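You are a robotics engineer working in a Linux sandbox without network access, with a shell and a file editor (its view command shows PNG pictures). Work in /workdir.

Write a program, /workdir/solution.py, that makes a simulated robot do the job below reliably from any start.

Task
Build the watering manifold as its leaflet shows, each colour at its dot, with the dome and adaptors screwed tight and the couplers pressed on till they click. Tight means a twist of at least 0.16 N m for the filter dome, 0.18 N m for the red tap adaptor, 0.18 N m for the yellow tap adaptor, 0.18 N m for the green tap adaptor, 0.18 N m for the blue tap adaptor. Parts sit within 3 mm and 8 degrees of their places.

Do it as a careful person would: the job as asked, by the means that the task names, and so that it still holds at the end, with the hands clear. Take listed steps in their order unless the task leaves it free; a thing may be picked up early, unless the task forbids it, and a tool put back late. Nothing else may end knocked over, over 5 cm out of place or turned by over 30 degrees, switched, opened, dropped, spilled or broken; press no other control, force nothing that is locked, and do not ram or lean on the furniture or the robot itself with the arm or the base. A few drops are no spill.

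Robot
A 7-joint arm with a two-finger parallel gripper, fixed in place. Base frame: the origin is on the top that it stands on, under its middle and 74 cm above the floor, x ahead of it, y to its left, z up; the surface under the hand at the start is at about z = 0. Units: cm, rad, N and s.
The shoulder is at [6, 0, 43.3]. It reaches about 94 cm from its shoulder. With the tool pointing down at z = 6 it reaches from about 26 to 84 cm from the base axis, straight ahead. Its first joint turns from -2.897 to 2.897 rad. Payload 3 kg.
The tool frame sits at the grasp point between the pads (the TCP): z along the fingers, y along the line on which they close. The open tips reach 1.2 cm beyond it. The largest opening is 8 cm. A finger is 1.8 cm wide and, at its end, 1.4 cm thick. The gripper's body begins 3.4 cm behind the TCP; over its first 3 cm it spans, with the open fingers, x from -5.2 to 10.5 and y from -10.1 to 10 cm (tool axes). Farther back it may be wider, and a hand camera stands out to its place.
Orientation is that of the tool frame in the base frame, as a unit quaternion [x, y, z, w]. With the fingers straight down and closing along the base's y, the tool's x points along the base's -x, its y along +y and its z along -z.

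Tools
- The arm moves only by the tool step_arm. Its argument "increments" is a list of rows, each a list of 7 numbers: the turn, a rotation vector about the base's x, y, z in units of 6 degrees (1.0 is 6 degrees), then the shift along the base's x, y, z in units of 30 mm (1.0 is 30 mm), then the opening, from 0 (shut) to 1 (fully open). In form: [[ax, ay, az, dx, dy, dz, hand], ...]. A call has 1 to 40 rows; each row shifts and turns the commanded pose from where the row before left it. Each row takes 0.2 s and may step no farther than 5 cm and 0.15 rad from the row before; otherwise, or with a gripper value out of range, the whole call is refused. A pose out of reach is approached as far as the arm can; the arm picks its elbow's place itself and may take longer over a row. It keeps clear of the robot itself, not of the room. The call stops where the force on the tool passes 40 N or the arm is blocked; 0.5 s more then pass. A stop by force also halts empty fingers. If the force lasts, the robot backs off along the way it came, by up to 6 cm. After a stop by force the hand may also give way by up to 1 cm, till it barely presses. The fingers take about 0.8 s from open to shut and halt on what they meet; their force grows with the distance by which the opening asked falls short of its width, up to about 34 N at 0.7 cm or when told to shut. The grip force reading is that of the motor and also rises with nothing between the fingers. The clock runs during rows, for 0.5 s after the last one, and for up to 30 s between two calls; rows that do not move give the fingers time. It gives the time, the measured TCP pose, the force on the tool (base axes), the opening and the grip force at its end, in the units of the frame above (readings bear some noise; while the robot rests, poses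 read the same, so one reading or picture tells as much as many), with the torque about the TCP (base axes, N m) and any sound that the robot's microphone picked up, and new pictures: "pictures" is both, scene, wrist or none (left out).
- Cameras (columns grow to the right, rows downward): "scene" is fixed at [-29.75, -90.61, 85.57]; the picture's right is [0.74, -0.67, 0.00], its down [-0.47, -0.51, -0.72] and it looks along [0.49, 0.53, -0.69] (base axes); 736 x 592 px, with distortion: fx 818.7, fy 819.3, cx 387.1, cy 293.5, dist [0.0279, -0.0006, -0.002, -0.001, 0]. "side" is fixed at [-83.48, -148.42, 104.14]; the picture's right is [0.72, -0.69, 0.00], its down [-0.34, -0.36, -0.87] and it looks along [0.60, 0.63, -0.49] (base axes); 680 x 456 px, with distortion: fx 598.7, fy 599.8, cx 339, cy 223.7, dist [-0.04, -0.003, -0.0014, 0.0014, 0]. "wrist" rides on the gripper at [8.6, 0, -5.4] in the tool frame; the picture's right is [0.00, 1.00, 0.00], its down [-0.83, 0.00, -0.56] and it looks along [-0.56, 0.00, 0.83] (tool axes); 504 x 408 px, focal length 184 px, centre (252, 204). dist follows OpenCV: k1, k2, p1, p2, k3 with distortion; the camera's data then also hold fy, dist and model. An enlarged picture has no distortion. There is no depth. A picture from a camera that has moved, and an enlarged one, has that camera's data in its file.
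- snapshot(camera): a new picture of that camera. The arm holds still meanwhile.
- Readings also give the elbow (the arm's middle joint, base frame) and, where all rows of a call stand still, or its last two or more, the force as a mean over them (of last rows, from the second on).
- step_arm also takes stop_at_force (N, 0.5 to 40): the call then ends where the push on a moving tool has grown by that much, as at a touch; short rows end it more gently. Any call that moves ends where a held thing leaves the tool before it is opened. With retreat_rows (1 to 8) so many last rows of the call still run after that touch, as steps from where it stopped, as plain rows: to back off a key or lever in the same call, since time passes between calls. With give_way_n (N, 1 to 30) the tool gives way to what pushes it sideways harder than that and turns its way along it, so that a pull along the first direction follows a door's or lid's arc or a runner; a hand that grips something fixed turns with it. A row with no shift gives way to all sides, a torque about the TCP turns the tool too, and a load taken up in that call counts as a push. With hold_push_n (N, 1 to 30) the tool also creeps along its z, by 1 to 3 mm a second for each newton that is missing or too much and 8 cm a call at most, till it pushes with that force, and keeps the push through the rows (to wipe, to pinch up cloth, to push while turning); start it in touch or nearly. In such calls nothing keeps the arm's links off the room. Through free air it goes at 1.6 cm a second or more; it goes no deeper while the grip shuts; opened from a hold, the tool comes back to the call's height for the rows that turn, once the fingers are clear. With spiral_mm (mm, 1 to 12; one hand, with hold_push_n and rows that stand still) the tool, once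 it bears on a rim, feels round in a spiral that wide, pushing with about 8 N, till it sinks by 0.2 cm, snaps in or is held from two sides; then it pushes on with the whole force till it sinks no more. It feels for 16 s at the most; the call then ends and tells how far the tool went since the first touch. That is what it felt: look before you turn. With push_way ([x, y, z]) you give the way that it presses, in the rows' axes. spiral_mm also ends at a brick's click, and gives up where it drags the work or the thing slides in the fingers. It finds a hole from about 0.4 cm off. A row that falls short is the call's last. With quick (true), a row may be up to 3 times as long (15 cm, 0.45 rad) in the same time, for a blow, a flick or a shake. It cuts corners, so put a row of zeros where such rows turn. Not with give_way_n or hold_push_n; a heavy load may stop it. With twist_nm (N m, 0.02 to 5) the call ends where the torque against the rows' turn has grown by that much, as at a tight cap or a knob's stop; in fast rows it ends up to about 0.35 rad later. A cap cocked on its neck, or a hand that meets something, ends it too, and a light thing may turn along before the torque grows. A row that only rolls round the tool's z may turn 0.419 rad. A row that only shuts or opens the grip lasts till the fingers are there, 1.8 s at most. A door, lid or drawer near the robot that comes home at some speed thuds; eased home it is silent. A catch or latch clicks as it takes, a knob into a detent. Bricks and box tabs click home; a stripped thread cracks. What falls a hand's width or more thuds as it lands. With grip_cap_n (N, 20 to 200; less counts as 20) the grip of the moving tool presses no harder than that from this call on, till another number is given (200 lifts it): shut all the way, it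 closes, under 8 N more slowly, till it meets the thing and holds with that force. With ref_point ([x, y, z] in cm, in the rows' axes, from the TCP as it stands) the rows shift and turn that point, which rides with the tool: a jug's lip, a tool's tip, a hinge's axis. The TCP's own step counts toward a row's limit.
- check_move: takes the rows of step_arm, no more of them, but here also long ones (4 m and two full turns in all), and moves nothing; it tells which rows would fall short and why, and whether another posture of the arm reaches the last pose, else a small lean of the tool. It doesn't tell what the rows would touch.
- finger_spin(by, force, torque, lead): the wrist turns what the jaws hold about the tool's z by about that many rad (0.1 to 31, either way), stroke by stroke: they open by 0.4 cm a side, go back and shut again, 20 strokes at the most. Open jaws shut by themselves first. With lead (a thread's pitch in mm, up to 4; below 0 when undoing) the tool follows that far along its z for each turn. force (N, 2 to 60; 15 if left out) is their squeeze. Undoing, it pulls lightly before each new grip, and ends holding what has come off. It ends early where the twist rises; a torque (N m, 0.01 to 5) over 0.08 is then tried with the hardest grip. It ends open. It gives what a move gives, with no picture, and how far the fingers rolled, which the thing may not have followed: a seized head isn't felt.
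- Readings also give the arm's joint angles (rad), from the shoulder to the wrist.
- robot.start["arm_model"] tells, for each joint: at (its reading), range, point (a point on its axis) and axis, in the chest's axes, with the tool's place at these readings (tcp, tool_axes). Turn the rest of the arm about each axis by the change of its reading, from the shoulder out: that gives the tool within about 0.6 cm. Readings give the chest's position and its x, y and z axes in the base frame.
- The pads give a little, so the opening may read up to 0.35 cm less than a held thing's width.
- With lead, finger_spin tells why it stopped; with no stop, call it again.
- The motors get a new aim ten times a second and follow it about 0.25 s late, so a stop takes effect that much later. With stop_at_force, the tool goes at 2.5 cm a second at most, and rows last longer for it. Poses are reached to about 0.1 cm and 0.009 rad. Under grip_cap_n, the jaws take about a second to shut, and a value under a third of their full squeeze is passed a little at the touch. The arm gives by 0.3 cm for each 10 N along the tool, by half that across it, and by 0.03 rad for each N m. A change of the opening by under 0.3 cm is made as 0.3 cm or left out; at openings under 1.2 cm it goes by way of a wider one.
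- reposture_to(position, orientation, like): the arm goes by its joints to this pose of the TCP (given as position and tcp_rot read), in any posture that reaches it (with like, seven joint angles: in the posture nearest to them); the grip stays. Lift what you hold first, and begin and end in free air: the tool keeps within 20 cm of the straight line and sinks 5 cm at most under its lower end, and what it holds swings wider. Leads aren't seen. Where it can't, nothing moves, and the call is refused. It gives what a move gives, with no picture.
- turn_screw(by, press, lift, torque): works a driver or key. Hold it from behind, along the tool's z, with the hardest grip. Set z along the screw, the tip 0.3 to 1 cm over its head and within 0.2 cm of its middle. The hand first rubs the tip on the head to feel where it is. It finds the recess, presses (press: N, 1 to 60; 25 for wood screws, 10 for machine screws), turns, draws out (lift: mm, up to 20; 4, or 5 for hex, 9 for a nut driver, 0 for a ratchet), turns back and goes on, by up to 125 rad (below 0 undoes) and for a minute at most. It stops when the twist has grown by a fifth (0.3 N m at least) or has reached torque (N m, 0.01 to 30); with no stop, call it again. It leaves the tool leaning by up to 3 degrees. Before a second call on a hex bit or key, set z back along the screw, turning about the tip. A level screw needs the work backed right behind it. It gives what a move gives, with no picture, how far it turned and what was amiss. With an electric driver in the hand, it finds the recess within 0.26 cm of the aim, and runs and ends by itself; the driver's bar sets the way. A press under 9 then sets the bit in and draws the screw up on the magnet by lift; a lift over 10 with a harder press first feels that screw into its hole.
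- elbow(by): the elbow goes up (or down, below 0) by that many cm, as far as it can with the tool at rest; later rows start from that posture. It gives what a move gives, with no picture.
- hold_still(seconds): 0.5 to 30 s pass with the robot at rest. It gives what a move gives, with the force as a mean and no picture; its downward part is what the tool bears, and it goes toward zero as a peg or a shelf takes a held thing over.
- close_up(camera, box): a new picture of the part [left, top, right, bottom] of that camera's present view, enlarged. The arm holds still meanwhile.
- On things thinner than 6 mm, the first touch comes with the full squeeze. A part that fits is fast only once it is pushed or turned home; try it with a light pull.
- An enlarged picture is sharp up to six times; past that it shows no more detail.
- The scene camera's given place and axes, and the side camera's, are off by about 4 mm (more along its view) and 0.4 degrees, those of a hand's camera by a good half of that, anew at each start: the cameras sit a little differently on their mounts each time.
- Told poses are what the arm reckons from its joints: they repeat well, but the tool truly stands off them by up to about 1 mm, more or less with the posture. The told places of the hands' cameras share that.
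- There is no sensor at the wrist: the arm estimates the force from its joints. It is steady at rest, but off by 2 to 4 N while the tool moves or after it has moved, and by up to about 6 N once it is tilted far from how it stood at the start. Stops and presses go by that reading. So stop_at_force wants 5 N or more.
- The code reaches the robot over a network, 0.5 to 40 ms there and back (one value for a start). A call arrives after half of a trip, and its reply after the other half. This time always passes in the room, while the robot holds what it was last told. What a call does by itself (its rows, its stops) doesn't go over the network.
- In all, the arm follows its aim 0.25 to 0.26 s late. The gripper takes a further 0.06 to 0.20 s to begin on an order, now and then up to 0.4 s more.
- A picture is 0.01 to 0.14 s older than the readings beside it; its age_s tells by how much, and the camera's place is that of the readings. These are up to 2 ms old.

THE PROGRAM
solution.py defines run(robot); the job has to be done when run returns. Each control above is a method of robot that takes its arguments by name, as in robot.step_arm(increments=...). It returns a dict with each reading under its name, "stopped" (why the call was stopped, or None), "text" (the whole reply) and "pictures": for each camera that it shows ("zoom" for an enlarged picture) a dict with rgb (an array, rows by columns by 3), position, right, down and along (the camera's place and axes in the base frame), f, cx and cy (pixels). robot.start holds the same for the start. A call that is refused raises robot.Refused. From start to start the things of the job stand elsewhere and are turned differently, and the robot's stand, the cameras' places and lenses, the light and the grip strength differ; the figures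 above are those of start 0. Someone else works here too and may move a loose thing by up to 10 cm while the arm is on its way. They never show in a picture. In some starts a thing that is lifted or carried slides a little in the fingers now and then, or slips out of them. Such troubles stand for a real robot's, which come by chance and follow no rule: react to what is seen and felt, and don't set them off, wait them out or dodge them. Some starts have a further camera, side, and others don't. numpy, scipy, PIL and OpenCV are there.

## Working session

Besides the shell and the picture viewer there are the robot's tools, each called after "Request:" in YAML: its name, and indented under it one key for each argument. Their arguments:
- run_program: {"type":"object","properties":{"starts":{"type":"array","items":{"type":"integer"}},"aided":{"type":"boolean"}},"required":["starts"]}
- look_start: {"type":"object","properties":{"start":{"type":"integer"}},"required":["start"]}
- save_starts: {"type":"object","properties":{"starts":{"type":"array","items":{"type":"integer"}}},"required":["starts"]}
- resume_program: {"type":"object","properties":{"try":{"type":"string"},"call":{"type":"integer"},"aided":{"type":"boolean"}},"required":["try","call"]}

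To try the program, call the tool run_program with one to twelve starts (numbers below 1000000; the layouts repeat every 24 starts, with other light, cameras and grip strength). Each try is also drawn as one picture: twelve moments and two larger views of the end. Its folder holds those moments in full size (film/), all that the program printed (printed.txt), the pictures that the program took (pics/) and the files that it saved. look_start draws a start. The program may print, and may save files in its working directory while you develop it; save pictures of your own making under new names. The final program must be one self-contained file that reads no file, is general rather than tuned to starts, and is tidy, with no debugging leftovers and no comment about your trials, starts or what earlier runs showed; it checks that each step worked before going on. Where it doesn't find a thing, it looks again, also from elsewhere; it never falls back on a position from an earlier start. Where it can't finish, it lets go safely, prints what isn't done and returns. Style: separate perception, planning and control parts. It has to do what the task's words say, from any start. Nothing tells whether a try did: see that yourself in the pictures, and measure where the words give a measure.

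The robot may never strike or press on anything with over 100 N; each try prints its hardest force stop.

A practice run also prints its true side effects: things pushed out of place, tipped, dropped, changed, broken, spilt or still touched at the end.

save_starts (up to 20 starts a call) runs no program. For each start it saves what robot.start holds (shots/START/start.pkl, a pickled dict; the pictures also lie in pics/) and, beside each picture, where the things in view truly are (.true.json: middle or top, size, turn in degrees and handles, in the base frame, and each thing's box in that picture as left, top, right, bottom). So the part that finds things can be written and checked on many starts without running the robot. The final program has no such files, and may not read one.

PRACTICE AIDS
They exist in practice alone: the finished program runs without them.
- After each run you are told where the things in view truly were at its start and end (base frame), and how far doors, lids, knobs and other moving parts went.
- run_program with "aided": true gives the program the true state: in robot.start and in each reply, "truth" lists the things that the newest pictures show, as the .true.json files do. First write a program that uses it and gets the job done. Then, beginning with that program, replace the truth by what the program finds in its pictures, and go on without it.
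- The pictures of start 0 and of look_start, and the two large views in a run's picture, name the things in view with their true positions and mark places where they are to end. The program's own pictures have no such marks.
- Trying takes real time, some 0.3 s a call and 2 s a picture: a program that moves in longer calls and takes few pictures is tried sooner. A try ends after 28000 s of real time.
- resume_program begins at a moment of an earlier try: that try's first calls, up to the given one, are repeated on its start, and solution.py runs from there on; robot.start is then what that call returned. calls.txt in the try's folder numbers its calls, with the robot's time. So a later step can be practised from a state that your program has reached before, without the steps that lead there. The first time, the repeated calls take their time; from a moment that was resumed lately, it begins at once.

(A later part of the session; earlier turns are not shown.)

Request:
run_program:
  starts: [14,15,16,17,18,19,20,21,22,23]

```text
start 14: the program ran to its end; ended at 1601 s after 1084 calls; force stops 0; side effects: none; picture: runs/032_start14/film.png
truly, at the start (base frame, cm): watering manifold middle [40.9, 26.0, 3.8], turned -89.0 degrees; filter screen middle [45.5, 52.4, 3.0], turned 74.0 degrees; flow insert middle [19.3, 5.2, 1.3], turned -162.0 degrees; flow insert middle [24.0, -11.4, 1.3], turned -97.0 degrees; flow insert middle [48.1, 0.2, 1.3], turned -18.0 degrees; flow insert middle [48.3, -5.6, 1.3], turned 82.0 degrees; filter dome middle [37.8, 57.8, 3.2], turned 142.0 degrees; red tap adaptor middle [25.7, 54.0, 1.6], turned -172.0 degrees; red hose coupler middle [18.1, -6.3, 1.5], turned 88.0 degrees; yellow tap adaptor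 middle [28.6, 44.6, 1.6], turned 99.0 degrees; yellow hose coupler middle [29.7, 25.8, 1.5], turned -79.0 degrees; green tap adaptor middle [21.0, 62.8, 1.6], turned 158.0 degrees; green hose coupler middle [40.5, -16.8, 1.5], turned 28.0 degrees; blue tap adaptor middle [18.7, 42.4, 1.6], turned -149.0 degrees; blue hose coupler middle [25.6, 7.4, 1.5], turned 60.0 degrees; leaflet middle [57.9, 25.2, 13.3], turned -90.0 degrees
truly, at the end (base frame, cm): watering manifold middle [40.8, 25.9, 3.8], turned -90.0 degrees; filter screen middle [40.8, 39.3, 9.0], turned -30.0 degrees; flow insert middle [40.8, 31.9, 7.5], turned -32.0 degrees; flow insert middle [40.9, 12.4, 7.5], turned 51.0 degrees; filter dome middle [40.7, 39.4, 9.5], turned 158.0 degrees; red tap adaptor middle [40.8, 31.9, 8.9], turned 118.0 degrees; red hose coupler middle [40.8, 31.9, 12.1], turned -48.0 degrees; yellow tap adaptor middle [40.8, 25.4, 8.9], turned 2.0 degrees; yellow hose coupler middle [40.8, 25.4, 12.1], turned 33.0 degrees; green tap adaptor middle [40.8, 18.9, 8.9], turned -107.0 degrees; green hose coupler middle [40.8, 18.9, 12.1], turned 75.0 degrees; blue tap adaptor middle [40.9, 12.4, 8.9], turned 178.0 degrees; blue hose coupler middle [40.9, 12.4, 12.1], turned 46.0 degrees; leaflet middle [57.9, 25.2, 13.3], turned -90.0 degrees; insert block middle [34.5, -1.3, 0.9], turned -90.0 degrees
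The manifold is built.

start 15: the program ran to its end; ended at 1502 s after 999 calls; force stops 2, the hardest at 44 N; side effects: none; picture: runs/032_start15/film.png
truly, at the start (base frame, cm): watering manifold middle [50.1, 0.4, 3.8], turned 54.0 degrees; filter screen middle [43.0, 18.3, 3.0], turned 62.0 degrees; flow insert middle [36.6, -22.0, 1.3], turned -77.0 degrees; flow insert middle [30.2, -35.0, 1.3], turned -150.0 degrees; flow insert middle [19.0, -38.3, 1.3], turned 165.0 degrees; flow insert middle [33.2, -17.7, 1.3], turned 162.0 degrees; filter dome middle [68.5, 18.3, 2.4], turned -37.0 degrees; red tap adaptor middle [44.7, 31.8, 1.6], turned 128.0 degrees; red hose coupler middle [13.9, -18.2, 1.5], turned 140.0 degrees; yellow tap adaptor middle [39.0, 9.8, 1.6], turned 69.0 degrees; yellow hose coupler middle [24.8, -0.1, 1.5], turned 20.0 degrees; green tap adaptor middle [51.1, 26.4, 1.6], turned 11.0 degrees; green hose coupler middle [7.6, -28.4, 1.5], turned 135.0 degrees; blue tap adaptor middle [45.1, 12.7, 2.5], turned 126.0 degrees; blue hose coupler middle [18.2, -11.0, 1.5], turned -81.0 degrees; leaflet middle [56.9, -23.8, 13.3], turned -136.0 degrees
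truly, at the end (base frame, cm): watering manifold middle [50.0, 0.5, 3.8], turned 54.0 degrees; filter screen middle [42.1, -10.4, 9.0], turned 122.0 degrees; flow insert middle [50.3, 0.9, 7.5], turned -33.0 degrees; flow insert middle [54.2, 6.1, 7.5], turned -46.0 degrees; flow insert middle [58.0, 11.4, 7.5], turned 60.0 degrees; flow insert middle [46.5, -4.4, 7.5], turned -81.0 degrees; filter dome middle [42.0, -10.4, 9.5], turned 130.0 degrees; red tap adaptor middle [46.4, -4.4, 8.9], turned -104.0 degrees; red hose coupler middle [46.4, -4.4, 12.1], turned -54.0 degrees; yellow tap adaptor middle [50.3, 0.9, 8.9], turned 61.0 degrees; yellow hose coupler middle [50.3, 0.9, 12.1], turned -74.0 degrees; green tap adaptor middle [54.1, 6.1, 8.9], turned 73.0 degrees; green hose coupler middle [54.1, 6.1, 12.1], turned -31.0 degrees; blue tap adaptor middle [58.0, 11.4, 8.9], turned -127.0 degrees; blue hose coupler middle [58.0, 11.4, 12.1], turned -90.0 degrees; leaflet middle [56.9, -23.8, 13.3], turned -136.0 degrees
The manifold is built.

start 16: the program ran to its end; ended at 934 s after 420 calls; force stops 0; side effects: none; picture: runs/032_start16/film.png
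truly, at the start (base frame, cm): watering manifold middle [39.5, -35.4, 3.8], turned -92.0 degrees; filter screen middle [41.8, -9.9, 3.0], turned -179.0 degrees; flow insert middle [24.9, -64.9, 1.3], turned -176.0 degrees; flow insert middle [17.4, -44.8, 1.3], turned 22.0 degrees; flow insert middle [56.8, -60.7, 1.3], turned 165.0 degrees; flow insert middle [44.0, -57.0, 1.3], turned 51.0 degrees; filter dome middle [25.7, -1.0, 2.4], turned -17.0 degrees; red tap adaptor middle [26.4, -10.2, 1.6], turned -136.0 degrees; red hose coupler middle [22.6, -54.5, 1.5], turned 162.0 degrees; yellow tap adaptor middle [11.7, -26.2, 1.6], turned 14.0 degrees; yellow hose coupler middle [23.8, -34.4, 1.5], turned 91.0 degrees; green tap adaptor middle [12.2, -17.4, 1.6], turned 32.0 degrees; green hose coupler middle [18.9, -69.5, 1.5], turned -177.0 degrees; blue tap adaptor middle [28.8, -25.7, 1.6], turned 116.0 degrees; blue hose coupler middle [23.4, -46.9, 1.5], turned -66.0 degrees; insert block middle [34.5, -61.3, 0.9], turned -90.0 degrees
truly, at the end (base frame, cm): watering manifold middle [39.5, -35.3, 3.8], turned -92.0 degrees; filter screen middle [40.0, -21.9, 9.0], turned 105.0 degrees; flow insert middle [24.8, -70.8, 1.3], turned -176.0 degrees; flow insert middle [39.8, -29.4, 7.6], turned 142.0 degrees; flow insert middle [56.8, -60.7, 1.3], turned 165.0 degrees; flow insert middle [39.6, -35.9, 7.6], turned 80.0 degrees; filter dome middle [40.0, -21.8, 9.5], turned 131.0 degrees; red tap adaptor middle [26.4, -10.2, 1.6], turned -136.0 degrees; red hose coupler middle [22.6, -54.5, 1.5], turned 162.0 degrees; yellow tap adaptor middle [11.7, -26.2, 1.6], turned 14.0 degrees; yellow hose coupler middle [23.8, -34.4, 1.5], turned 91.0 degrees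; green tap adaptor middle [12.2, -17.4, 1.6], turned 32.0 degrees; green hose coupler middle [18.9, -69.5, 1.5], turned -177.0 degrees; blue tap adaptor middle [28.8, -25.7, 1.6], turned 116.0 degrees; blue hose coupler middle [23.4, -46.9, 1.5], turned -66.0 degrees; leaflet middle [57.8, -35.6, 13.3], turned -91.0 degrees
Stopped, because outlet 3 flow insert: the part cannot be grasped. Not done: outlet 3 flow insert, outlet 4 flow insert, red tap adaptor, yellow tap adaptor, green tap adaptor, blue tap adaptor, red hose coupler, yellow hose coupler, green hose coupler, blue hose coupler.

start 17: the program ran to its end; ended at 1485 s after 1020 calls; force stops 1, the hardest at 42 N; side effects: none; picture: runs/032_start17/film.png
truly, at the start (base frame, cm): watering manifold middle [40.9, -32.9, 3.8], turned -89.0 degrees; filter screen middle [16.1, -36.3, 3.0], turned -18.0 degrees; flow insert middle [52.1, -62.8, 1.3], turned -56.0 degrees; flow insert middle [32.0, -48.9, 1.3], turned -34.0 degrees; flow insert middle [26.6, -60.3, 1.3], turned -77.0 degrees; flow insert middle [33.7, -79.1, 1.3], turned 82.0 degrees; filter dome middle [45.5, 6.1, 2.4], turned -14.0 degrees; red tap adaptor middle [20.8, -9.0, 1.6], turned 169.0 degrees; red hose coupler middle [14.8, -54.2, 3.0], turned -173.0 degrees; yellow tap adaptor middle [30.0, -25.5, 1.6], turned -7.0 degrees; yellow hose coupler middle [25.1, -41.9, 1.5], turned -104.0 degrees; green tap adaptor middle [18.3, 2.3, 1.6], turned 163.0 degrees; green hose coupler middle [20.0, -71.0, 1.5], turned 116.0 degrees; blue tap adaptor middle [22.4, -17.9, 2.5], turned -154.0 degrees; blue hose coupler middle [13.4, -46.0, 1.5], turned 113.0 degrees; leaflet middle [57.9, -34.8, 13.3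], turned -90.0 degrees
truly, at the end (base frame, cm): watering manifold middle [40.9, -32.9, 3.8], turned -89.0 degrees; filter screen middle [40.7, -19.4, 9.0], turned -49.0 degrees; flow insert middle [41.0, -39.9, 7.5], turned -17.0 degrees; flow insert middle [40.8, -26.9, 7.5], turned -63.0 degrees; flow insert middle [40.9, -33.4, 7.5], turned -48.0 degrees; flow insert middle [41.1, -46.4, 7.5], turned 45.0 degrees; filter dome middle [40.7, -19.4, 9.5], turned -145.0 degrees; red tap adaptor middle [40.8, -26.9, 8.9], turned -42.0 degrees; red hose coupler middle [40.8, -26.9, 12.1], turned -112.0 degrees; yellow tap adaptor middle [40.9, -33.4, 8.9], turned -65.0 degrees; yellow hose coupler middle [40.9, -33.4, 12.1], turned -60.0 degrees; green tap adaptor middle [41.0, -39.9, 8.9], turned -22.0 degrees; green hose coupler middle [41.0, -39.9, 12.1], turned -91.0 degrees; blue tap adaptor middle [41.0, -46.4, 8.9], turned -7.0 degrees; blue hose coupler middle [41.0, -46.4, 12.1], turned -17.0 degrees; leaflet middle [57.9, -34.8, 13.3], turned -90.0 degrees
The manifold is built.

start 18: the program ran to its end; ended at 1633 s after 1118 calls; force stops 1, the hardest at 41 N; side effects: none; picture: runs/032_start18/film.png
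truly, at the start (base frame, cm): watering manifold middle [39.2, -33.9, 3.8], turned -96.0 degrees; filter screen middle [25.7, -25.0, 3.0], turned 63.0 degrees; flow insert middle [26.9, -32.7, 1.3], turned 180.0 degrees; flow insert middle [26.9, -66.2, 1.3], turned -27.0 degrees; flow insert middle [9.5, -58.2, 1.3], turned 90.0 degrees; flow insert middle [46.1, -68.8, 1.3], turned 15.0 degrees; filter dome middle [40.6, -2.6, 2.4], turned -148.0 degrees; red tap adaptor middle [21.9, -8.5, 1.6], turned 102.0 degrees; red hose coupler middle [15.1, -51.3, 1.5], turned 71.0 degrees; yellow tap adaptor middle [14.4, -27.2, 1.6], turned 164.0 degrees; yellow hose coupler middle [23.3, -37.1, 1.5], turned 2.0 degrees; green tap adaptor middle [25.8, 8.7, 1.6], turned 55.0 degrees; green hose coupler middle [32.9, -73.6, 1.5], turned -17.0 degrees; blue tap adaptor middle [16.7, -17.1, 1.6], turned 88.0 degrees; blue hose coupler middle [26.1, -51.4, 1.5], turned -111.0 degrees; insert block middle [34.5, -61.3, 0.9], turned -90.0 degrees
truly, at the end (base frame, cm): watering manifold middle [39.2, -33.9, 3.8], turned -96.0 degrees; filter screen middle [40.6, -20.5, 9.0], turned -27.0 degrees; flow insert middle [39.9, -27.9, 7.5], turned -91.0 degrees; flow insert middle [39.2, -34.4, 7.5], turned 33.0 degrees; flow insert middle [37.8, -47.4, 7.5], turned -166.0 degrees; flow insert middle [38.5, -40.9, 7.5], turned 14.0 degrees; filter dome middle [40.6, -20.4, 9.5], turned 119.0 degrees; red tap adaptor middle [39.8, -27.9, 8.9], turned -114.0 degrees; red hose coupler middle [39.8, -27.9, 12.1], turned -75.0 degrees; yellow tap adaptor middle [39.1, -34.4, 8.9], turned -90.0 degrees; yellow hose coupler middle [39.1, -34.4, 12.1], turned -66.0 degrees; green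 tap adaptor middle [38.4, -40.8, 8.9], turned 55.0 degrees; green hose coupler middle [38.4, -40.8, 12.1], turned -23.0 degrees; blue tap adaptor middle [37.8, -47.3, 8.9], turned -108.0 degrees; blue hose coupler middle [37.8, -47.3, 12.1], turned -30.0 degrees; leaflet middle [57.8, -37.9, 13.3], turned -89.0 degrees
The manifold is built.

start 19: the program ran to its end; ended at 1608 s after 1111 calls; force stops 1, the hardest at 40 N; side effects: none; picture: runs/032_start19/film.png
truly, at the start (base frame, cm): watering manifold middle [40.5, 18.5, 3.8], turned -88.0 degrees; filter screen middle [14.3, 46.3, 3.0], turned 79.0 degrees; flow insert middle [18.9, 8.3, 1.3], turned 13.0 degrees; flow insert middle [41.3, -3.7, 1.3], turned -79.0 degrees; flow insert middle [30.1, 2.3, 1.3], turned 141.0 degrees; flow insert middle [46.7, -9.4, 1.3], turned 132.0 degrees; filter dome middle [38.4, 44.3, 2.4], turned -92.0 degrees; red tap adaptor middle [22.9, 43.3, 1.6], turned 84.0 degrees; red hose coupler middle [24.4, -13.4, 3.0], turned 154.0 degrees; yellow tap adaptor middle [28.1, 33.1, 1.6], turned -130.0 degrees; yellow hose coupler middle [18.6, 16.0, 1.5], turned 178.0 degrees; green tap adaptor middle [38.8, 60.6, 1.6], turned -42.0 degrees; green hose coupler middle [34.4, -21.3, 1.5], turned -19.0 degrees; blue tap adaptor middle [6.1, 23.9, 1.6], turned -57.0 degrees; blue hose coupler middle [23.8, 0.3, 1.5], turned 130.0 degrees; leaflet middle [57.9, 15.2, 13.3], turned -90.0 degrees
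truly, at the end (base frame, cm): watering manifold middle [40.4, 18.6, 3.8], turned -88.0 degrees; filter screen middle [40.1, 32.1, 9.0], turned -11.0 degrees; flow insert middle [40.8, 5.1, 7.5], turned -140.0 degrees; flow insert middle [40.5, 18.1, 7.5], turned -21.0 degrees; flow insert middle [40.3, 24.6, 7.5], turned -128.0 degrees; flow insert middle [40.7, 11.6, 7.5], turned -154.0 degrees; filter dome middle [40.1, 32.1, 9.5], turned 3.0 degrees; red tap adaptor middle [40.3, 24.6, 8.9], turned 151.0 degrees; red hose coupler middle [40.3, 24.6, 12.1], turned -40.0 degrees; yellow tap adaptor middle [40.4, 18.1, 8.9], turned 107.0 degrees; yellow hose coupler middle [40.4, 18.1, 12.1], turned 59.0 degrees; green tap adaptor middle [40.6, 11.6, 8.9], turned -31.0 degrees; green hose coupler middle [40.6, 11.6, 12.1], turned -123.0 degrees; blue tap adaptor middle [40.8, 5.1, 8.9], turned -17.0 degrees; blue hose coupler middle [40.8, 5.1, 12.1], turned 118.0 degrees; leaflet middle [57.9, 15.2, 13.3], turned -90.0 degrees
The manifold is built.

start 20: the program ran to its end; ended at 1474 s after 1030 calls; force stops 2, the hardest at 44 N; side effects: none; picture: runs/032_start20/film.png
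truly, at the start (base frame, cm): watering manifold middle [34.5, 40.5, 3.8], turned -2.0 degrees; filter screen middle [41.0, 10.7, 3.0], turned -39.0 degrees; flow insert middle [41.8, 31.6, 1.3], turned -166.0 degrees; flow insert middle [51.5, 29.2, 1.3], turned -20.0 degrees; flow insert middle [63.6, 52.9, 1.3], turned 137.0 degrees; flow insert middle [60.3, 46.0, 1.3], turned 46.0 degrees; filter dome middle [1.2, 44.2, 2.4], turned -155.0 degrees; red tap adaptor middle [10.1, 41.6, 1.6], turned -79.0 degrees; red hose coupler middle [64.5, 22.1, 3.0], turned -122.0 degrees; yellow tap adaptor middle [35.0, 19.4, 1.6], turned 117.0 degrees; yellow hose coupler middle [46.4, 21.5, 1.5], turned -76.0 degrees; green tap adaptor middle [-6.9, 29.0, 1.6], turned -165.0 degrees; green hose coupler middle [71.0, 35.2, 1.5], turned -73.0 degrees; blue tap adaptor middle [29.4, 28.5, 1.6], turned 151.0 degrees; blue hose coupler middle [50.4, 14.2, 3.0], turned -71.0 degrees; insert block middle [61.3, 34.5, 0.9], turned 0.0 degrees
truly, at the end (base frame, cm): watering manifold middle [34.3, 40.5, 3.8], turned -2.0 degrees; filter screen middle [20.8, 41.0, 9.0], turned -158.0 degrees; flow insert middle [28.4, 40.8, 7.5], turned 148.0 degrees; flow insert middle [34.9, 40.5, 7.5], turned 10.0 degrees; flow insert middle [47.9, 40.0, 7.5], turned 150.0 degrees; flow insert middle [41.4, 40.3, 7.5], turned 46.0 degrees; filter dome middle [20.8, 41.0, 9.5], turned 73.0 degrees; red tap adaptor middle [28.3, 40.7, 8.9], turned 24.0 degrees; red hose coupler middle [28.3, 40.7, 12.1], turned -78.0 degrees; yellow tap adaptor middle [34.8, 40.5, 8.9], turned -17.0 degrees; yellow hose coupler middle [34.8, 40.5, 12.1], turned -29.0 degrees; green tap adaptor middle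 [41.3, 40.2, 8.9], turned 94.0 degrees; green hose coupler middle [41.3, 40.2, 12.1], turned 14.0 degrees; blue tap adaptor middle [47.8, 40.0, 8.9], turned -124.0 degrees; blue hose coupler middle [47.8, 40.0, 12.1], turned -25.0 degrees; leaflet middle [34.8, 57.9, 13.3], turned 0.0 degrees
The manifold is built.

start 21: the program ran to its end; ended at 1601 s after 1062 calls; force stops 1, the hardest at 40 N; side effects: none; picture: runs/032_start21/film.png
truly, at the start (base frame, cm): watering manifold middle [36.7, -30.7, 3.8], turned -90.0 degrees; filter screen middle [27.8, -39.1, 3.0], turned 3.0 degrees; flow insert middle [21.8, -58.8, 1.3], turned 98.0 degrees; flow insert middle [52.4, -70.1, 1.3], turned 116.0 degrees; flow insert middle [24.9, -49.1, 1.3], turned 30.0 degrees; flow insert middle [37.4, -52.9, 1.3], turned 163.0 degrees; filter dome middle [42.1, 2.8, 2.4], turned 96.0 degrees; red tap adaptor middle [19.3, -7.0, 1.6], turned 16.0 degrees; red hose coupler middle [14.5, -65.3, 1.5], turned -110.0 degrees; yellow tap adaptor middle [10.8, -38.1, 1.6], turned -126.0 degrees; yellow hose coupler middle [21.3, -38.6, 1.5], turned -27.0 degrees; green tap adaptor middle [27.6, 3.2, 1.6], turned -62.0 degrees; green hose coupler middle [27.8, -77.6, 1.5], turned -42.0 degrees; blue tap adaptor middle [20.8, -27.0, 1.6], turned -139.0 degrees; blue hose coupler middle [19.1, -49.8, 1.5], turned -86.0 degrees; leaflet middle [57.4, -27.1, 13.3], turned -92.0 degrees
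truly, at the end (base frame, cm): watering manifold middle [36.8, -30.5, 3.8], turned -90.0 degrees; filter screen middle [36.9, -17.1, 9.0], turned 2.0 degrees; flow insert middle [36.9, -37.6, 7.5], turned 127.0 degrees; flow insert middle [36.8, -44.1, 7.5], turned 71.0 degrees; flow insert middle [36.9, -24.6, 7.5], turned 15.0 degrees; flow insert middle [36.9, -31.1, 7.5], turned 118.0 degrees; filter dome middle [36.8, -17.0, 9.5], turned -162.0 degrees; red tap adaptor middle [36.8, -24.5, 8.9], turned 89.0 degrees; red hose coupler middle [36.8, -24.5, 12.1], turned -20.0 degrees; yellow tap adaptor middle [36.8, -31.0, 8.9], turned 105.0 degrees; yellow hose coupler middle [36.8, -31.0, 12.1], turned -115.0 degrees; green tap adaptor middle [36.8, -37.5, 8.9], turned -45.0 degrees; green hose coupler middle [36.8, -37.5, 12.1], turned -105.0 degrees; blue tap adaptor middle [36.8, -44.0, 8.9], turned -61.0 degrees; blue hose coupler middle [36.8, -44.0, 12.1], turned -16.0 degrees; insert block middle [34.5, -61.3, 0.9], turned -90.0 degrees
The manifold is built.

start 22: the program ran to its end; ended at 1572 s after 1069 calls; force stops 2, the hardest at 45 N; side effects: none; picture: runs/032_start22/film.png
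truly, at the start (base frame, cm): watering manifold middle [53.7, -3.5, 3.8], turned -134.0 degrees; filter screen middle [70.2, 17.0, 3.0], turned -43.0 degrees; flow insert middle [37.3, -26.1, 1.3], turned -94.0 degrees; flow insert middle [44.7, 9.8, 1.3], turned -88.0 degrees; flow insert middle [35.8, -15.4, 1.3], turned -18.0 degrees; flow insert middle [20.3, -22.6, 1.3], turned -43.0 degrees; filter dome middle [55.9, 24.6, 2.4], turned -56.0 degrees; red tap adaptor middle [67.4, 23.9, 1.6], turned 76.0 degrees; red hose coupler middle [31.5, -6.0, 1.5], turned -175.0 degrees; yellow tap adaptor middle [41.4, 27.6, 1.6], turned -147.0 degrees; yellow hose coupler middle [41.5, 2.4, 1.5], turned -144.0 degrees; green tap adaptor middle [71.0, 33.4, 1.6], turned 47.0 degrees; green hose coupler middle [24.0, 6.6, 1.5], turned 164.0 degrees; blue tap adaptor middle [42.0, 16.7, 1.6], turned 31.0 degrees; blue hose coupler middle [33.7, 10.4, 1.5], turned 59.0 degrees; leaflet middle [65.8, -16.0, 13.3], turned -135.0 degrees
truly, at the end (base frame, cm): watering manifold middle [53.7, -3.4, 3.8], turned -134.0 degrees; filter screen middle [63.2, 6.3, 9.0], turned -103.0 degrees; flow insert middle [53.4, -3.8, 7.5], turned -50.0 degrees; flow insert middle [57.9, 0.9, 7.5], turned -119.0 degrees; flow insert middle [44.3, -13.2, 7.5], turned -5.0 degrees; flow insert middle [48.9, -8.5, 7.5], turned 91.0 degrees; filter dome middle [63.1, 6.2, 9.5], turned 95.0 degrees; red tap adaptor middle [57.9, 0.9, 8.9], turned -131.0 degrees; red hose coupler middle [57.9, 0.9, 12.1], turned -25.0 degrees; yellow tap adaptor middle [53.4, -3.8, 8.9], turned -14.0 degrees; yellow hose coupler middle [53.4, -3.8, 12.1], turned 75.0 degrees; green tap adaptor middle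 [48.8, -8.5, 8.9], turned -125.0 degrees; green hose coupler middle [48.8, -8.5, 12.1], turned -157.0 degrees; blue tap adaptor middle [44.3, -13.1, 8.9], turned 26.0 degrees; blue hose coupler middle [44.3, -13.1, 12.1], turned 30.0 degrees; leaflet middle [65.8, -16.0, 13.3], turned -135.0 degrees
The manifold is built.

start 23: the program ran to its end; ended at 1632 s after 1105 calls; force stops 0; side effects: none; picture: runs/032_start23/film.png
truly, at the start (base frame, cm): watering manifold middle [39.3, -32.1, 3.8], turned -88.0 degrees; filter screen middle [22.6, -31.5, 3.0], turned -3.0 degrees; flow insert middle [27.1, -52.5, 1.3], turned -103.0 degrees; flow insert middle [22.9, -67.1, 1.3], turned 79.0 degrees; flow insert middle [38.6, -53.0, 1.0], turned 14.0 degrees; flow insert middle [28.9, -33.4, 1.3], turned -22.0 degrees; filter dome middle [42.0, 9.4, 2.4], turned -23.0 degrees; red tap adaptor middle [31.9, -9.2, 1.6], turned 50.0 degrees; red hose coupler middle [23.5, -58.9, 3.0], turned -146.0 degrees; yellow tap adaptor middle [25.0, -22.6, 1.6], turned 100.0 degrees; yellow hose coupler middle [16.0, -31.1, 1.5], turned 94.0 degrees; green tap adaptor middle [22.2, -8.2, 1.6], turned -82.0 degrees; green hose coupler middle [14.2, -67.2, 1.5], turned 66.0 degrees; blue tap adaptor middle [6.0, -15.0, 1.6], turned 103.0 degrees; blue hose coupler middle [12.3, -41.3, 1.5], turned -61.0 degrees; leaflet middle [57.4, -37.8, 13.3], turned -91.0 degrees
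truly, at the end (base frame, cm): watering manifold middle [39.4, -31.9, 3.8], turned -88.0 degrees; filter screen middle [38.9, -18.4, 9.0], turned 12.0 degrees; flow insert middle [39.7, -39.0, 7.5], turned -43.0 degrees; flow insert middle [40.0, -45.4, 7.5], turned 126.0 degrees; flow insert middle [39.5, -32.4, 7.5], turned 20.0 degrees; flow insert middle [39.2, -25.9, 7.5], turned -37.0 degrees; filter dome middle [38.9, -18.4, 9.5], turned 84.0 degrees; red tap adaptor middle [39.2, -25.9, 8.9], turned 118.0 degrees; red hose coupler middle [39.2, -25.9, 12.1], turned -102.0 degrees; yellow tap adaptor middle [39.4, -32.4, 8.9], turned -99.0 degrees; yellow hose coupler middle [39.4, -32.4, 12.1], turned -94.0 degrees; green tap adaptor middle [39.7, -38.9, 8.9], turned -11.0 degrees; green hose coupler middle [39.7, -38.9, 12.1], turned 58.0 degrees; blue tap adaptor middle [39.9, -45.4, 8.9], turned -44.0 degrees; blue hose coupler middle [39.9, -45.4, 12.1], turned -1.0 degrees; leaflet middle [57.4, -37.8, 13.3], turned -91.0 degrees
The manifold is built.
```

```bash
cd /workdir; ls runs/032_start16; cat runs/032_start16/printed.txt; cmp <(cat dev/src/[0-5]*.py) solution.py && echo "solution.py is the clean build"; cp -r dev/src dev/src_032; cp solution.py dev/solution_032.py
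```

```text
calls.txt
film
film.png
pics
printed.txt
solution.py
Stopped, because outlet 3 flow insert: the part cannot be grasped. Not done: outlet 3 flow insert, outlet 4 flow insert, red tap adaptor, yellow tap adaptor, green tap adaptor, blue tap adaptor, red hose coupler, yellow hose coupler, green hose coupler, blue hose coupler.
solution.py is the clean build
```

View /workdir/runs/032_start16/film.png

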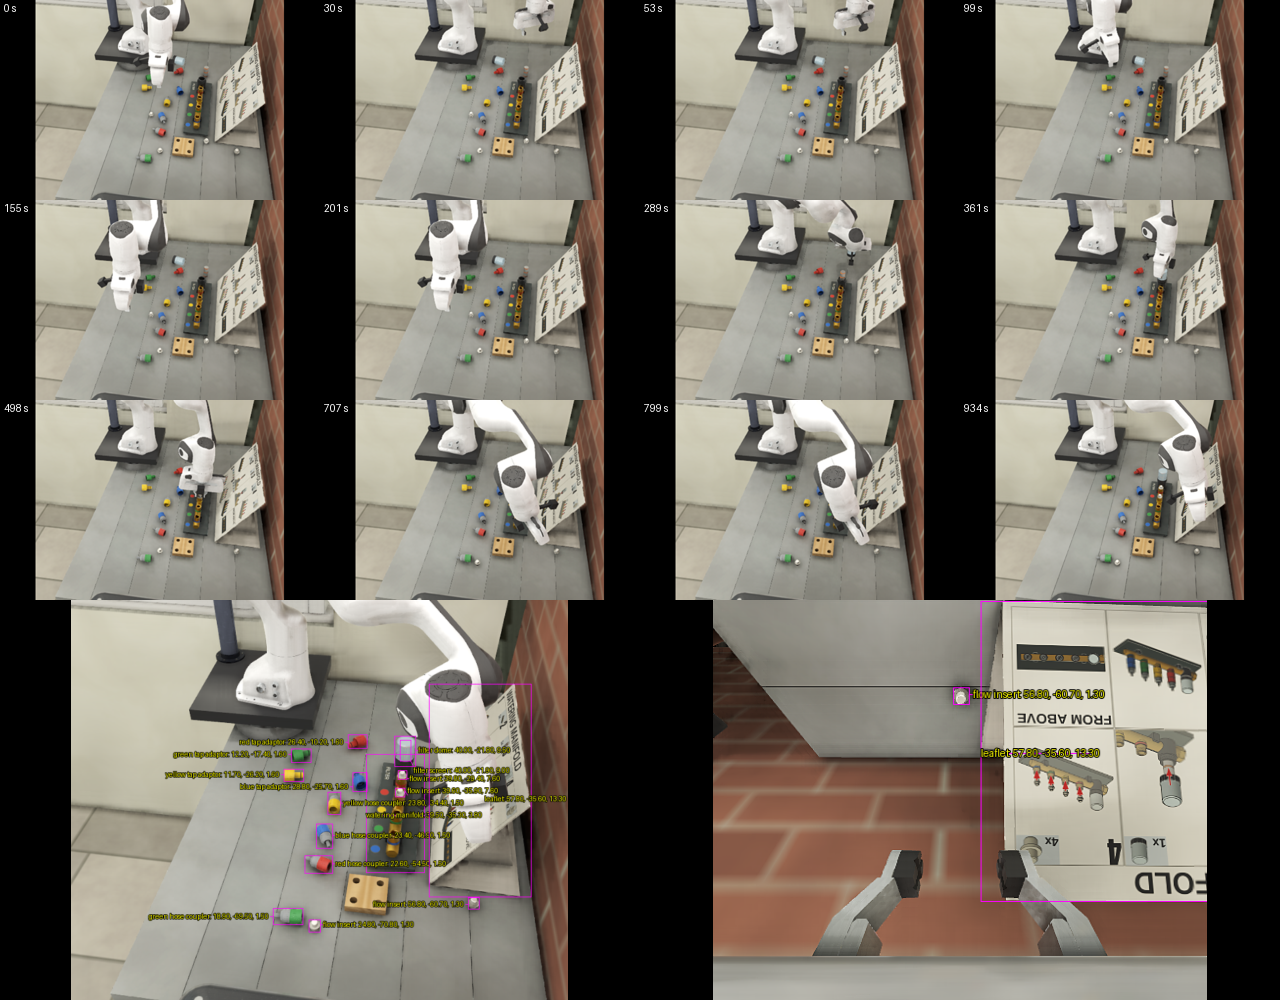

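```bash
cd /workdir/dev; cat src/32_plans.py
```

```text
# ======================================================================================
# Planning: grasps
# ======================================================================================

DOWN = np.diag([-1.0, 1.0, -1.0])
YAWS = np.radians(np.arange(0, 360, 15))
PAD_CENTRE = 0.32       # beyond the TCP
LIFT = 6.5              # of the hand over the pose in which it grasps or lets go
UPRIGHT = 0.12          # a part that is tilted less stands upright
STROKE = np.pi / 2      # of the hand as it screws


@dataclass
class Grasps:
    """Tool poses that take hold of a part, with what each costs and the opening that they need."""
    tools: np.ndarray
    costs: np.ndarray
    opening: float
    tilt: float = None      # of the part's axis when it is set down; None if it is set down as it lay


def open_for(shape):
    return 2 * shape.radius + 2.0


def release_for(shape):
    return 2 * shape.radius + 0.9


def height_cost(tools, opening):
    """What it costs to have the hand so near the bench; infinite where it would touch."""
    lowest = (tools[..., 2, :3] @ np.vstack(hand_pieces(opening)).T).min(axis=-1) + tools[..., 2, 3]
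    return np.where((lowest > 0.14) & (tools[..., 2, 2] < -0.5), cramped(lowest, 0.6), np.inf)


def grasp_cost(part, tools, opening):
    """What it costs to have the open hand so near the part and the bench, and so far from plumb."""
    costs = height_cost(tools, opening) + 2 * (1 + tools[..., 2, 2]) + 6 * tools[..., 2, 1] ** 2
    room = hand_clearance(tools[np.isfinite(costs)], opening, part.solids())
    costs[np.isfinite(costs)] += np.where(room > 0.25, cramped(room, 0.8), np.inf)
    return costs


def best_of_rows(tools, costs):
    best = np.arange(len(tools)), costs.argmin(axis=1)
    return tools[best], costs[best]


def top_grasps(part):
    tools = pose(spin(Z, YAWS) @ DOWN, carry(part.pose, (0, 0, part.shape.hold)))
    return Grasps(tools, np.zeros(len(tools)), open_for(part.shape))


def pads_on(part, bottom, top, turns):
    """Tool poses (turns, places, 4, 4) with the pads on a stretch of a part, and a cost for being off its middle."""
    rim = min(0.7, (top - bottom) / 2)
    heights = np.linspace(bottom + rim, top - rim, int((top - bottom) / 0.6) + 1)
    heights, rises = np.array(list(product(np.r_[heights, top - rim + np.array([0.25, 0.5])], (0, 0.2, 0.4, 0.55)))).T
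    pads = heights[:, None] * part.axis + rises[:, None] * Z
    off = np.linalg.norm(pads - np.clip(pads @ part.axis, bottom + rim, top - rim)[:, None] * part.axis, axis=-1)
    pads = part.pose[:3, 3] + pads[off < 0.62]
    return pose(turns[:, None], pads - PAD_CENTRE * turns[:, None, :, 2]), 3 * off[off < 0.62] ** 2


def setting_down(part, tools, tilt):
    """For each grasp, the tool's pose that sets the part down over the origin with its axis at a tilt."""
    if tilt is None:
        return shifted(tools, -part.middle * (1, 1, 0) - carry(part.pose, part.shape.hull)[:, 2].min() * Z)
    held = inverse(tools) @ part.pose
    pitch = np.arctan2(held[..., 0, 2], -held[..., 2, 2])
    turns = DOWN @ spin(Y, pitch - np.where(pitch < 0, -tilt, tilt))
    middle = turns @ carry(held, [part.shape.middle])[..., 0, :, None]
    return pose(turns, carry(part.shape.resting((0, 0), tilt, 0), part.shape.middle) - middle[..., 0])


def standing_at(place, held, tool):
    """The pose, turned as little as may be from the given one, in which the tool stands a held part on a place."""
    turn = tool[:3, :3] @ spin(Y, np.arctan2(held.axis[0], -held.axis[2]))
    return pose(turn, place - turn @ held.pose[:3, 3])


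def side_grasps(part):
    """Grasps square across the barrel, for each tilt at which they can set the part down, the most upright first."""
    turns = part.pose[:3, :3] @ np.array([spin(Z, roll) @ DOWN @ spin(Y, pitch) for roll, pitch in product(
        np.radians(np.arange(0, 360, 10)), np.radians(np.arange(-180, 180, 9)))])
    tools, costs = pads_on(part, *part.shape.barrel, turns[(turns[:, 2, 2] < -0.5) & (np.abs(turns[:, 2, 1]) < 0.4)])
    opening = open_for(part.shape)
    costs = costs + grasp_cost(part, tools, opening)
    for tilt in np.radians(part.shape.rests):
        puts = setting_down(part, tools, tilt)
        totals = costs + height_cost(puts, opening) + 2 * (1 + puts[..., 2, 2])
        grasps = Grasps(*best_of_rows(tools, totals), opening, tilt)
        if tilt < part.tilt + 0.8 and np.isfinite(grasps.costs).any():
            yield grasps


def skew_grasps(part):
    """Grasps askew or off centre, the mildest first. They may turn the part, and only get it out of a corner."""
    shape = part.shape
    yaws, pitches, rolls = np.radians(list(product(range(0, 360, 10), range(-54, 55, 18), range(-22, 23, 11)))).T
    turns = spin(Z, yaws) @ DOWN @ spin(Y, pitches) @ spin(X, rolls)
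    skews = np.arcsin(np.minimum(np.abs(turns[:, :, 1] @ part.axis), 1))
    middle = shape.barrel[0], max(shape.barrel[1], shape.hold - PAD_CENTRE)
    stretches = middle, (shape.length - 0.9, shape.length), (0, 0.9)
    tiers = (0, 0.4, 0), (0, 0.4, 2), (0.4, 0.8, 1), (0.8, 2.0, 3)
    for stretch, (least, most, wider) in product(stretches, tiers):
        chosen, opening = (skews >= least) & (skews < most), min(open_for(shape) + wider, FULL_OPENING)
        if not chosen.any():
            continue
        tools, costs = pads_on(part, *stretch, turns[chosen])
        aim = part.middle if stretch is middle else carry(part.pose, np.mean(stretch) * Z) + Z
        tools, costs = best_of_rows(tools, costs + 0.3 * np.linalg.norm(tools[..., :3, 3] - aim, axis=-1)
                                    + height_cost(tools, opening))
        asides = np.array([-1, 0, 1]) * max(opening - open_for(shape), 1.0) / 2
        tools = tools[:, None] @ pose(position=asides[:, None] * Y)
        costs = (costs + 3 * skews[chosen])[:, None] + 0.5 * np.abs(asides) + grasp_cost(part, tools, opening)
        yield Grasps(tools.reshape(-1, 4, 4), costs.ravel(), opening)


def next_grasps(part):
    """A few unlike tool poses that would bring a part on."""
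    if part.tilt < UPRIGHT:
        return top_grasps(part).tools[::8]
    grasps = next(side_grasps(part), None) or next(skew_grasps(part))
    sides = [np.where((grasps.tools[:, 2, 0] > 0) == camera_up, grasps.costs, np.inf) for camera_up in (True, False)]
    return grasps.tools[[side.argmin() for side in sides]]


# ======================================================================================
# Planning: looks, moves of parts, and the way onto a seat
# ======================================================================================

@dataclass
class Visit:
    """A pose of the tool down among the things, with the pose and posture above from which it is reached."""
    tool: np.ndarray
    hover: np.ndarray
    joints: np.ndarray
    cost: float

    @property
    def lift(self):
        return self.hover[:3, 3] - self.tool[:3, 3]


@dataclass
class Move:
    """How a part is picked up, and where it is set down; nowhere if it goes on to its seat."""
    part: Part
    opening: float
    pick: Visit
    place: Visit = None


class Planner:
    """Chooses what the hand does, from what is known of the world."""

    def __init__(self, kinematics, eyes, world):
        self.kinematics, self.eyes, self.world = kinematics, eyes, world
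        self.whim = 0.0     # how much say chance has, so that what has failed is not tried over and over
        self.chance = np.random.default_rng(0)

    def whims(self, count):
        return self.whim * self.chance.random(count)

    def way(self, start, goal, opening, load=None):
        """Postures from start to goal, above whatever may lie on the bench unseen."""
        layer = replace(BENCH_TOP, margin=6.0 if load is None else 0.5)
        way = self.kinematics.way(start, goal, self.world.solids(), layer, opening, load)
        if way is None:
            raise NoWay('there is no free way for the arm')
        return way

    def reachable(self, strokes, costs, solids, near, pull=0.15, roll=0.0):
        """Visits for those strokes of tool poses, from hover to goal, that the arm can make; the best first."""
        order, visits = np.argsort(costs)[:np.isfinite(costs).sum()], []
        for start in range(0, len(order), 60):
            batch = order[start:start + 60]
            if visits and visits[0].cost < costs[batch[0]] + 0.5:
                break
            joints, strains = self.kinematics.solve(strokes[batch], solids, near, pull, roll)
            visits += [Visit(stroke[-1], stroke[0], postures_along[0], cost) for stroke, postures_along, cost
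                       in zip(strokes[batch], joints, costs[batch] + strains) if np.isfinite(cost)]
            visits.sort(key=lambda visit: visit.cost)
        return visits

    def look(self, target, distance, joints, side=None, outline=ring(2.0, 0, 8)):
        """A posture from which the hand camera sees a place, if asked from about a compass side; or None."""
        leans, bearings, distances, yaws = np.array(list(product(
            np.radians((0, -20, 20, -40, 40)), np.radians((5, 20, 35)), (distance, distance + 7), YAWS[::2]))).T
        turns = spin(Z, yaws) @ DOWN @ spin(Y, leans)
        sights = distances[:, None] * (spin(Y, -bearings) @ Z) + self.eyes.mount[:3, 3]
        tools = pose(turns, target - (turns @ sights[..., None])[..., 0])
        eyes = (tools @ self.eyes.mount)[:, :3, 3]
        costs = (2 * leans) ** 2 + (4 * (angle_between(eyes - target, Z) - 0.4)) ** 2 + 0.1 * (distances - distance)
        costs += self.whims(len(costs)) / 2
        if side is not None:
            costs += 2 * wrapped(yaws + np.pi - side) ** 2
        solids = self.world.solids()
        blockers = [solid for solid in [self.world.leaflet()] + self.world.pipework() + BODY
                    if solid.distance(target + outline).min() > 0]
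        costs += 12 * hidden(eyes[:, None], target + outline, blockers).mean(axis=1)
        room = hand_clearance(tools, FULL_OPENING, solids + BODY + [replace(BENCH_TOP, margin=6.0)])
        visits = self.reachable(tools[:, None], np.where((room > 3) & (costs < 14), costs, np.inf), solids, joints, 0.4)
        return visits[0].joints if visits else None

    def descents(self, grasps, part, near, picking):
        """Visits to those tool poses that the open hand can come down to, straight down or along its fingers."""
        solids, least = self.world.solids(without=part), 0.35 if self.whim < 1 else 0.2
        keep = np.flatnonzero(np.isfinite(grasps.costs))
        for opening in (grasps.opening, round(2 * part.shape.radius, 1)):
            keep = keep[hand_clearance(grasps.tools[keep], opening, solids + BODY) > least]
        tools, costs = grasps.tools[keep], grasps.costs[keep] + self.whims(len(keep))
        backs = tools[:, :3, 2] / tools[:, 2:3, 2]
        slanted = np.linalg.norm(backs, axis=1) > 1.04
        lifts = LIFT * np.vstack([np.tile(Z, (len(tools), 1)), backs[slanted]])
        tools, costs = np.concatenate([tools, tools[slanted]]), np.r_[costs, costs[slanted] + 1.0]
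        ways = shifted(tools[:, None], np.linspace(1, 0, 5)[:, None] * lifts[:, None])
        room = hand_clearance(ways, grasps.opening, solids + BODY).min(axis=1)
        costs = np.where(room > least, costs + cramped(room), np.inf)
        if picking:
            costs += self.lifting_cost(part, ways, grasps.opening, solids + BODY)
        return self.reachable(ways[:, [0, -1]], costs, solids, near, pull=0.15 if picking else 0.4)

    def low_hover(self, visit, opening):
        """The visit with its hover at half the height if there is room, so that a part that slips does not fall far."""
        solids, hover = self.world.solids(), (visit.tool + visit.hover) / 2
        joints = self.kinematics.nearest(visit.joints, hover, solids)
        near = joints is not None and np.abs(joints - visit.joints).max() < 0.4
        roomy = hand_clearance(hover, opening, solids + BODY) > 1.5
        return replace(visit, hover=hover, joints=joints) if near and roomy else visit

    def lifting_cost(self, part, ways, opening, solids):
        """Infinite where the hand would strike the part or the part something else; high where it is out of sight."""
        hull = carry(part.pose, part.shape.hull)
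        lifts = ways[:, :, None, :3, 3] - ways[:, -1:, None, :3, 3]
        room = clearance((hull + lifts).reshape(-1, *hull.shape), solids).reshape(ways.shape[:2])
        free = ((room.min(axis=1) > np.minimum(room[:, -1] - 0.1, 0.5))
                & (hand_clearance(ways[:, :-1], opening, part.solids()).min(axis=1) > 0.25))
        eyes = (ways[:, 0] @ self.eyes.mount)[:, None, :3, 3]
        return np.where(free, 5 * hidden(eyes, hull, solids).mean(axis=1), np.inf)

    def move_for(self, part, joints):
        """The move that brings a part nearest to its seat: onto it, upright, or to a better place; or None."""
        if part.tilt < UPRIGHT:
            grasps = top_grasps(part)
            picks = self.descents(grasps, part, joints, picking=True)
            if picks:
                return Move(part, grasps.opening, picks[0])
        return self.move_aside(part, joints)

    def move_aside(self, part, joints, away_from=None):
        """The move that sets a part down at a free place, as nearly upright as one grasp can; or None."""
        for grasps in chain(side_grasps(part), skew_grasps(part)):
            for pick in self.descents(grasps, part, joints, picking=True)[:2]:
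                place = self.place_for(part, grasps, pick, away_from)
                if place:
                    return Move(part, grasps.opening, pick, place)
        return None

    def free_places(self, part, joints, away_from):
        """Places on the bench with room for a part, and their costs; the best first."""
        world = self.world
        spots = level_grid(world.bench, (-44, -42), (44.1, -3), 2.5, 0.0).reshape(-1, 3)
        room = np.min([solid.distance(spots + z * Z) for solid in world.solids(without=part) + BODY for z in (1, 7)],
                      axis=0) - part.shape.length / 2
        reach = np.linalg.norm((spots - SHOULDER)[:, :2], axis=1)
        costs = (cramped(room, 6.0) + np.square(np.maximum(np.abs(reach - 46) - 8, 0) / 6) + self.whims(len(spots))
                 + 0.04 * np.linalg.norm(spots - tool_pose(joints)[:3, 3], axis=1)
                 + 0.02 * np.linalg.norm(spots - world.manifold[:3, 3], axis=1))
        usable = (room > 1.5) & (away_from is None or np.linalg.norm(spots - away_from, axis=1) > 18)
        order = np.argsort(np.where(usable, costs, np.inf))[:usable.sum()]
        return spots[order], costs[order]

    def place_for(self, part, grasps, pick, away_from=None):
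        """A visit that sets a part down where its next grasp is easy, or None."""
        put = setting_down(part, pick.tool, grasps.tilt)
        onward = next_grasps(replace(part, pose=put @ inverse(pick.tool) @ part.pose))
        spots, costs = self.free_places(part, pick.joints, away_from)
        for batch in (slice(0, 24, 3), slice(24, 96, 8), slice(96, None, 16)):
            frames = pose(spin(Z, YAWS), spots[batch, None]).reshape(-1, 4, 4)
            prospects = np.minimum(self.prospects(frames[:, None] @ onward, part), 12 if batch.stop is None else np.inf)
            places = Grasps(frames @ put, np.repeat(costs[batch], len(YAWS)) + prospects, grasps.opening)
            visits = self.descents(places, part, pick.joints, picking=False)
            if visits:
                return visits[0]
        return None

    def prospects(self, tools, part):
        """For each row of tool poses, the cost of the easiest."""
        flat, solids = tools.reshape(-1, 4, 4), self.world.solids(without=part)
        room = hand_clearance(flat, open_for(part.shape), solids + BODY)
        costs = np.where(room > 1.2, cramped(room, 3.0), np.inf)
        costs[room > 1.2] += 1.5 * self.kinematics.solve(flat[room > 1.2, None], solids)[1]
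        return costs.reshape(tools.shape[:2]).min(axis=1)

    def seat_visit(self, seat, joints):
        """The way down onto a seat, with room for a whole stroke if it is screwed, from a hover that shows the dots.

        The hover is turned against the pose on the seat by as much as that takes."""
        world, solids = self.world, self.world.solids(without=seat)
        tools = top_grasps(world.on_seat(seat)).tools
        hovers = shifted(tools, (max(world.tallest(), seat.mouth) + 2.0 - seat.home) * Z)
        stroke = STROKE if seat.fastening == 'screw' else 0.0
        room = hand_clearance(tools[:, None] @ pose(spin(Z, np.linspace(0, stroke, 13))), release_for(seat.shape),
                              solids + BODY).min(axis=1)
        dots = np.array([len(self.dots_in_view(hover, seat.shape)) for hover in hovers])
        turns = wrapped(YAWS[:, None] - YAWS)
        usable = (dots >= 2) & (turns > -0.01) & (turns < stroke + 0.01)
        views = np.where(usable, 0.7 * (4 - dots) + 0.2 * turns, np.inf)
        costs = np.where(room > 0.15, cramped(room, 1.2) + views.min(axis=1), np.inf) + self.whims(len(tools))
        visits = self.reachable(np.stack([hovers, tools], axis=1), costs, solids, joints, roll=stroke + 0.3)
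        if not visits:
            raise Trouble('the hand cannot get at the seat')
        best = np.abs(tools - visits[0].tool).sum(axis=(1, 2)).argmin()
        posture = visits[0].joints + np.eye(7)[6] * turns[best, views[best].argmin()]
        return replace(visits[0], hover=tool_pose(posture), joints=posture)

    def dots_in_view(self, tool, shape):
        """The numbers of the dots that the hand camera sees whole while the hand holds a part from above."""
        view = self.eyes.expected(tool)
        held = Part(shape, None, tool @ pose(DOWN, (0, 0, shape.hold)))
        rims = carry(self.world.manifold, DOTS[:, None] + ring(DOT_RADIUS + 0.3, 0.05, 8))
        blockers = held.solids(0.2) + hand_solids(tool, 2 * shape.radius) + self.world.pipework()
        return np.flatnonzero((view.shows(rims, 4) & ~hidden(view.eye, rims, blockers)).all(axis=1))
```

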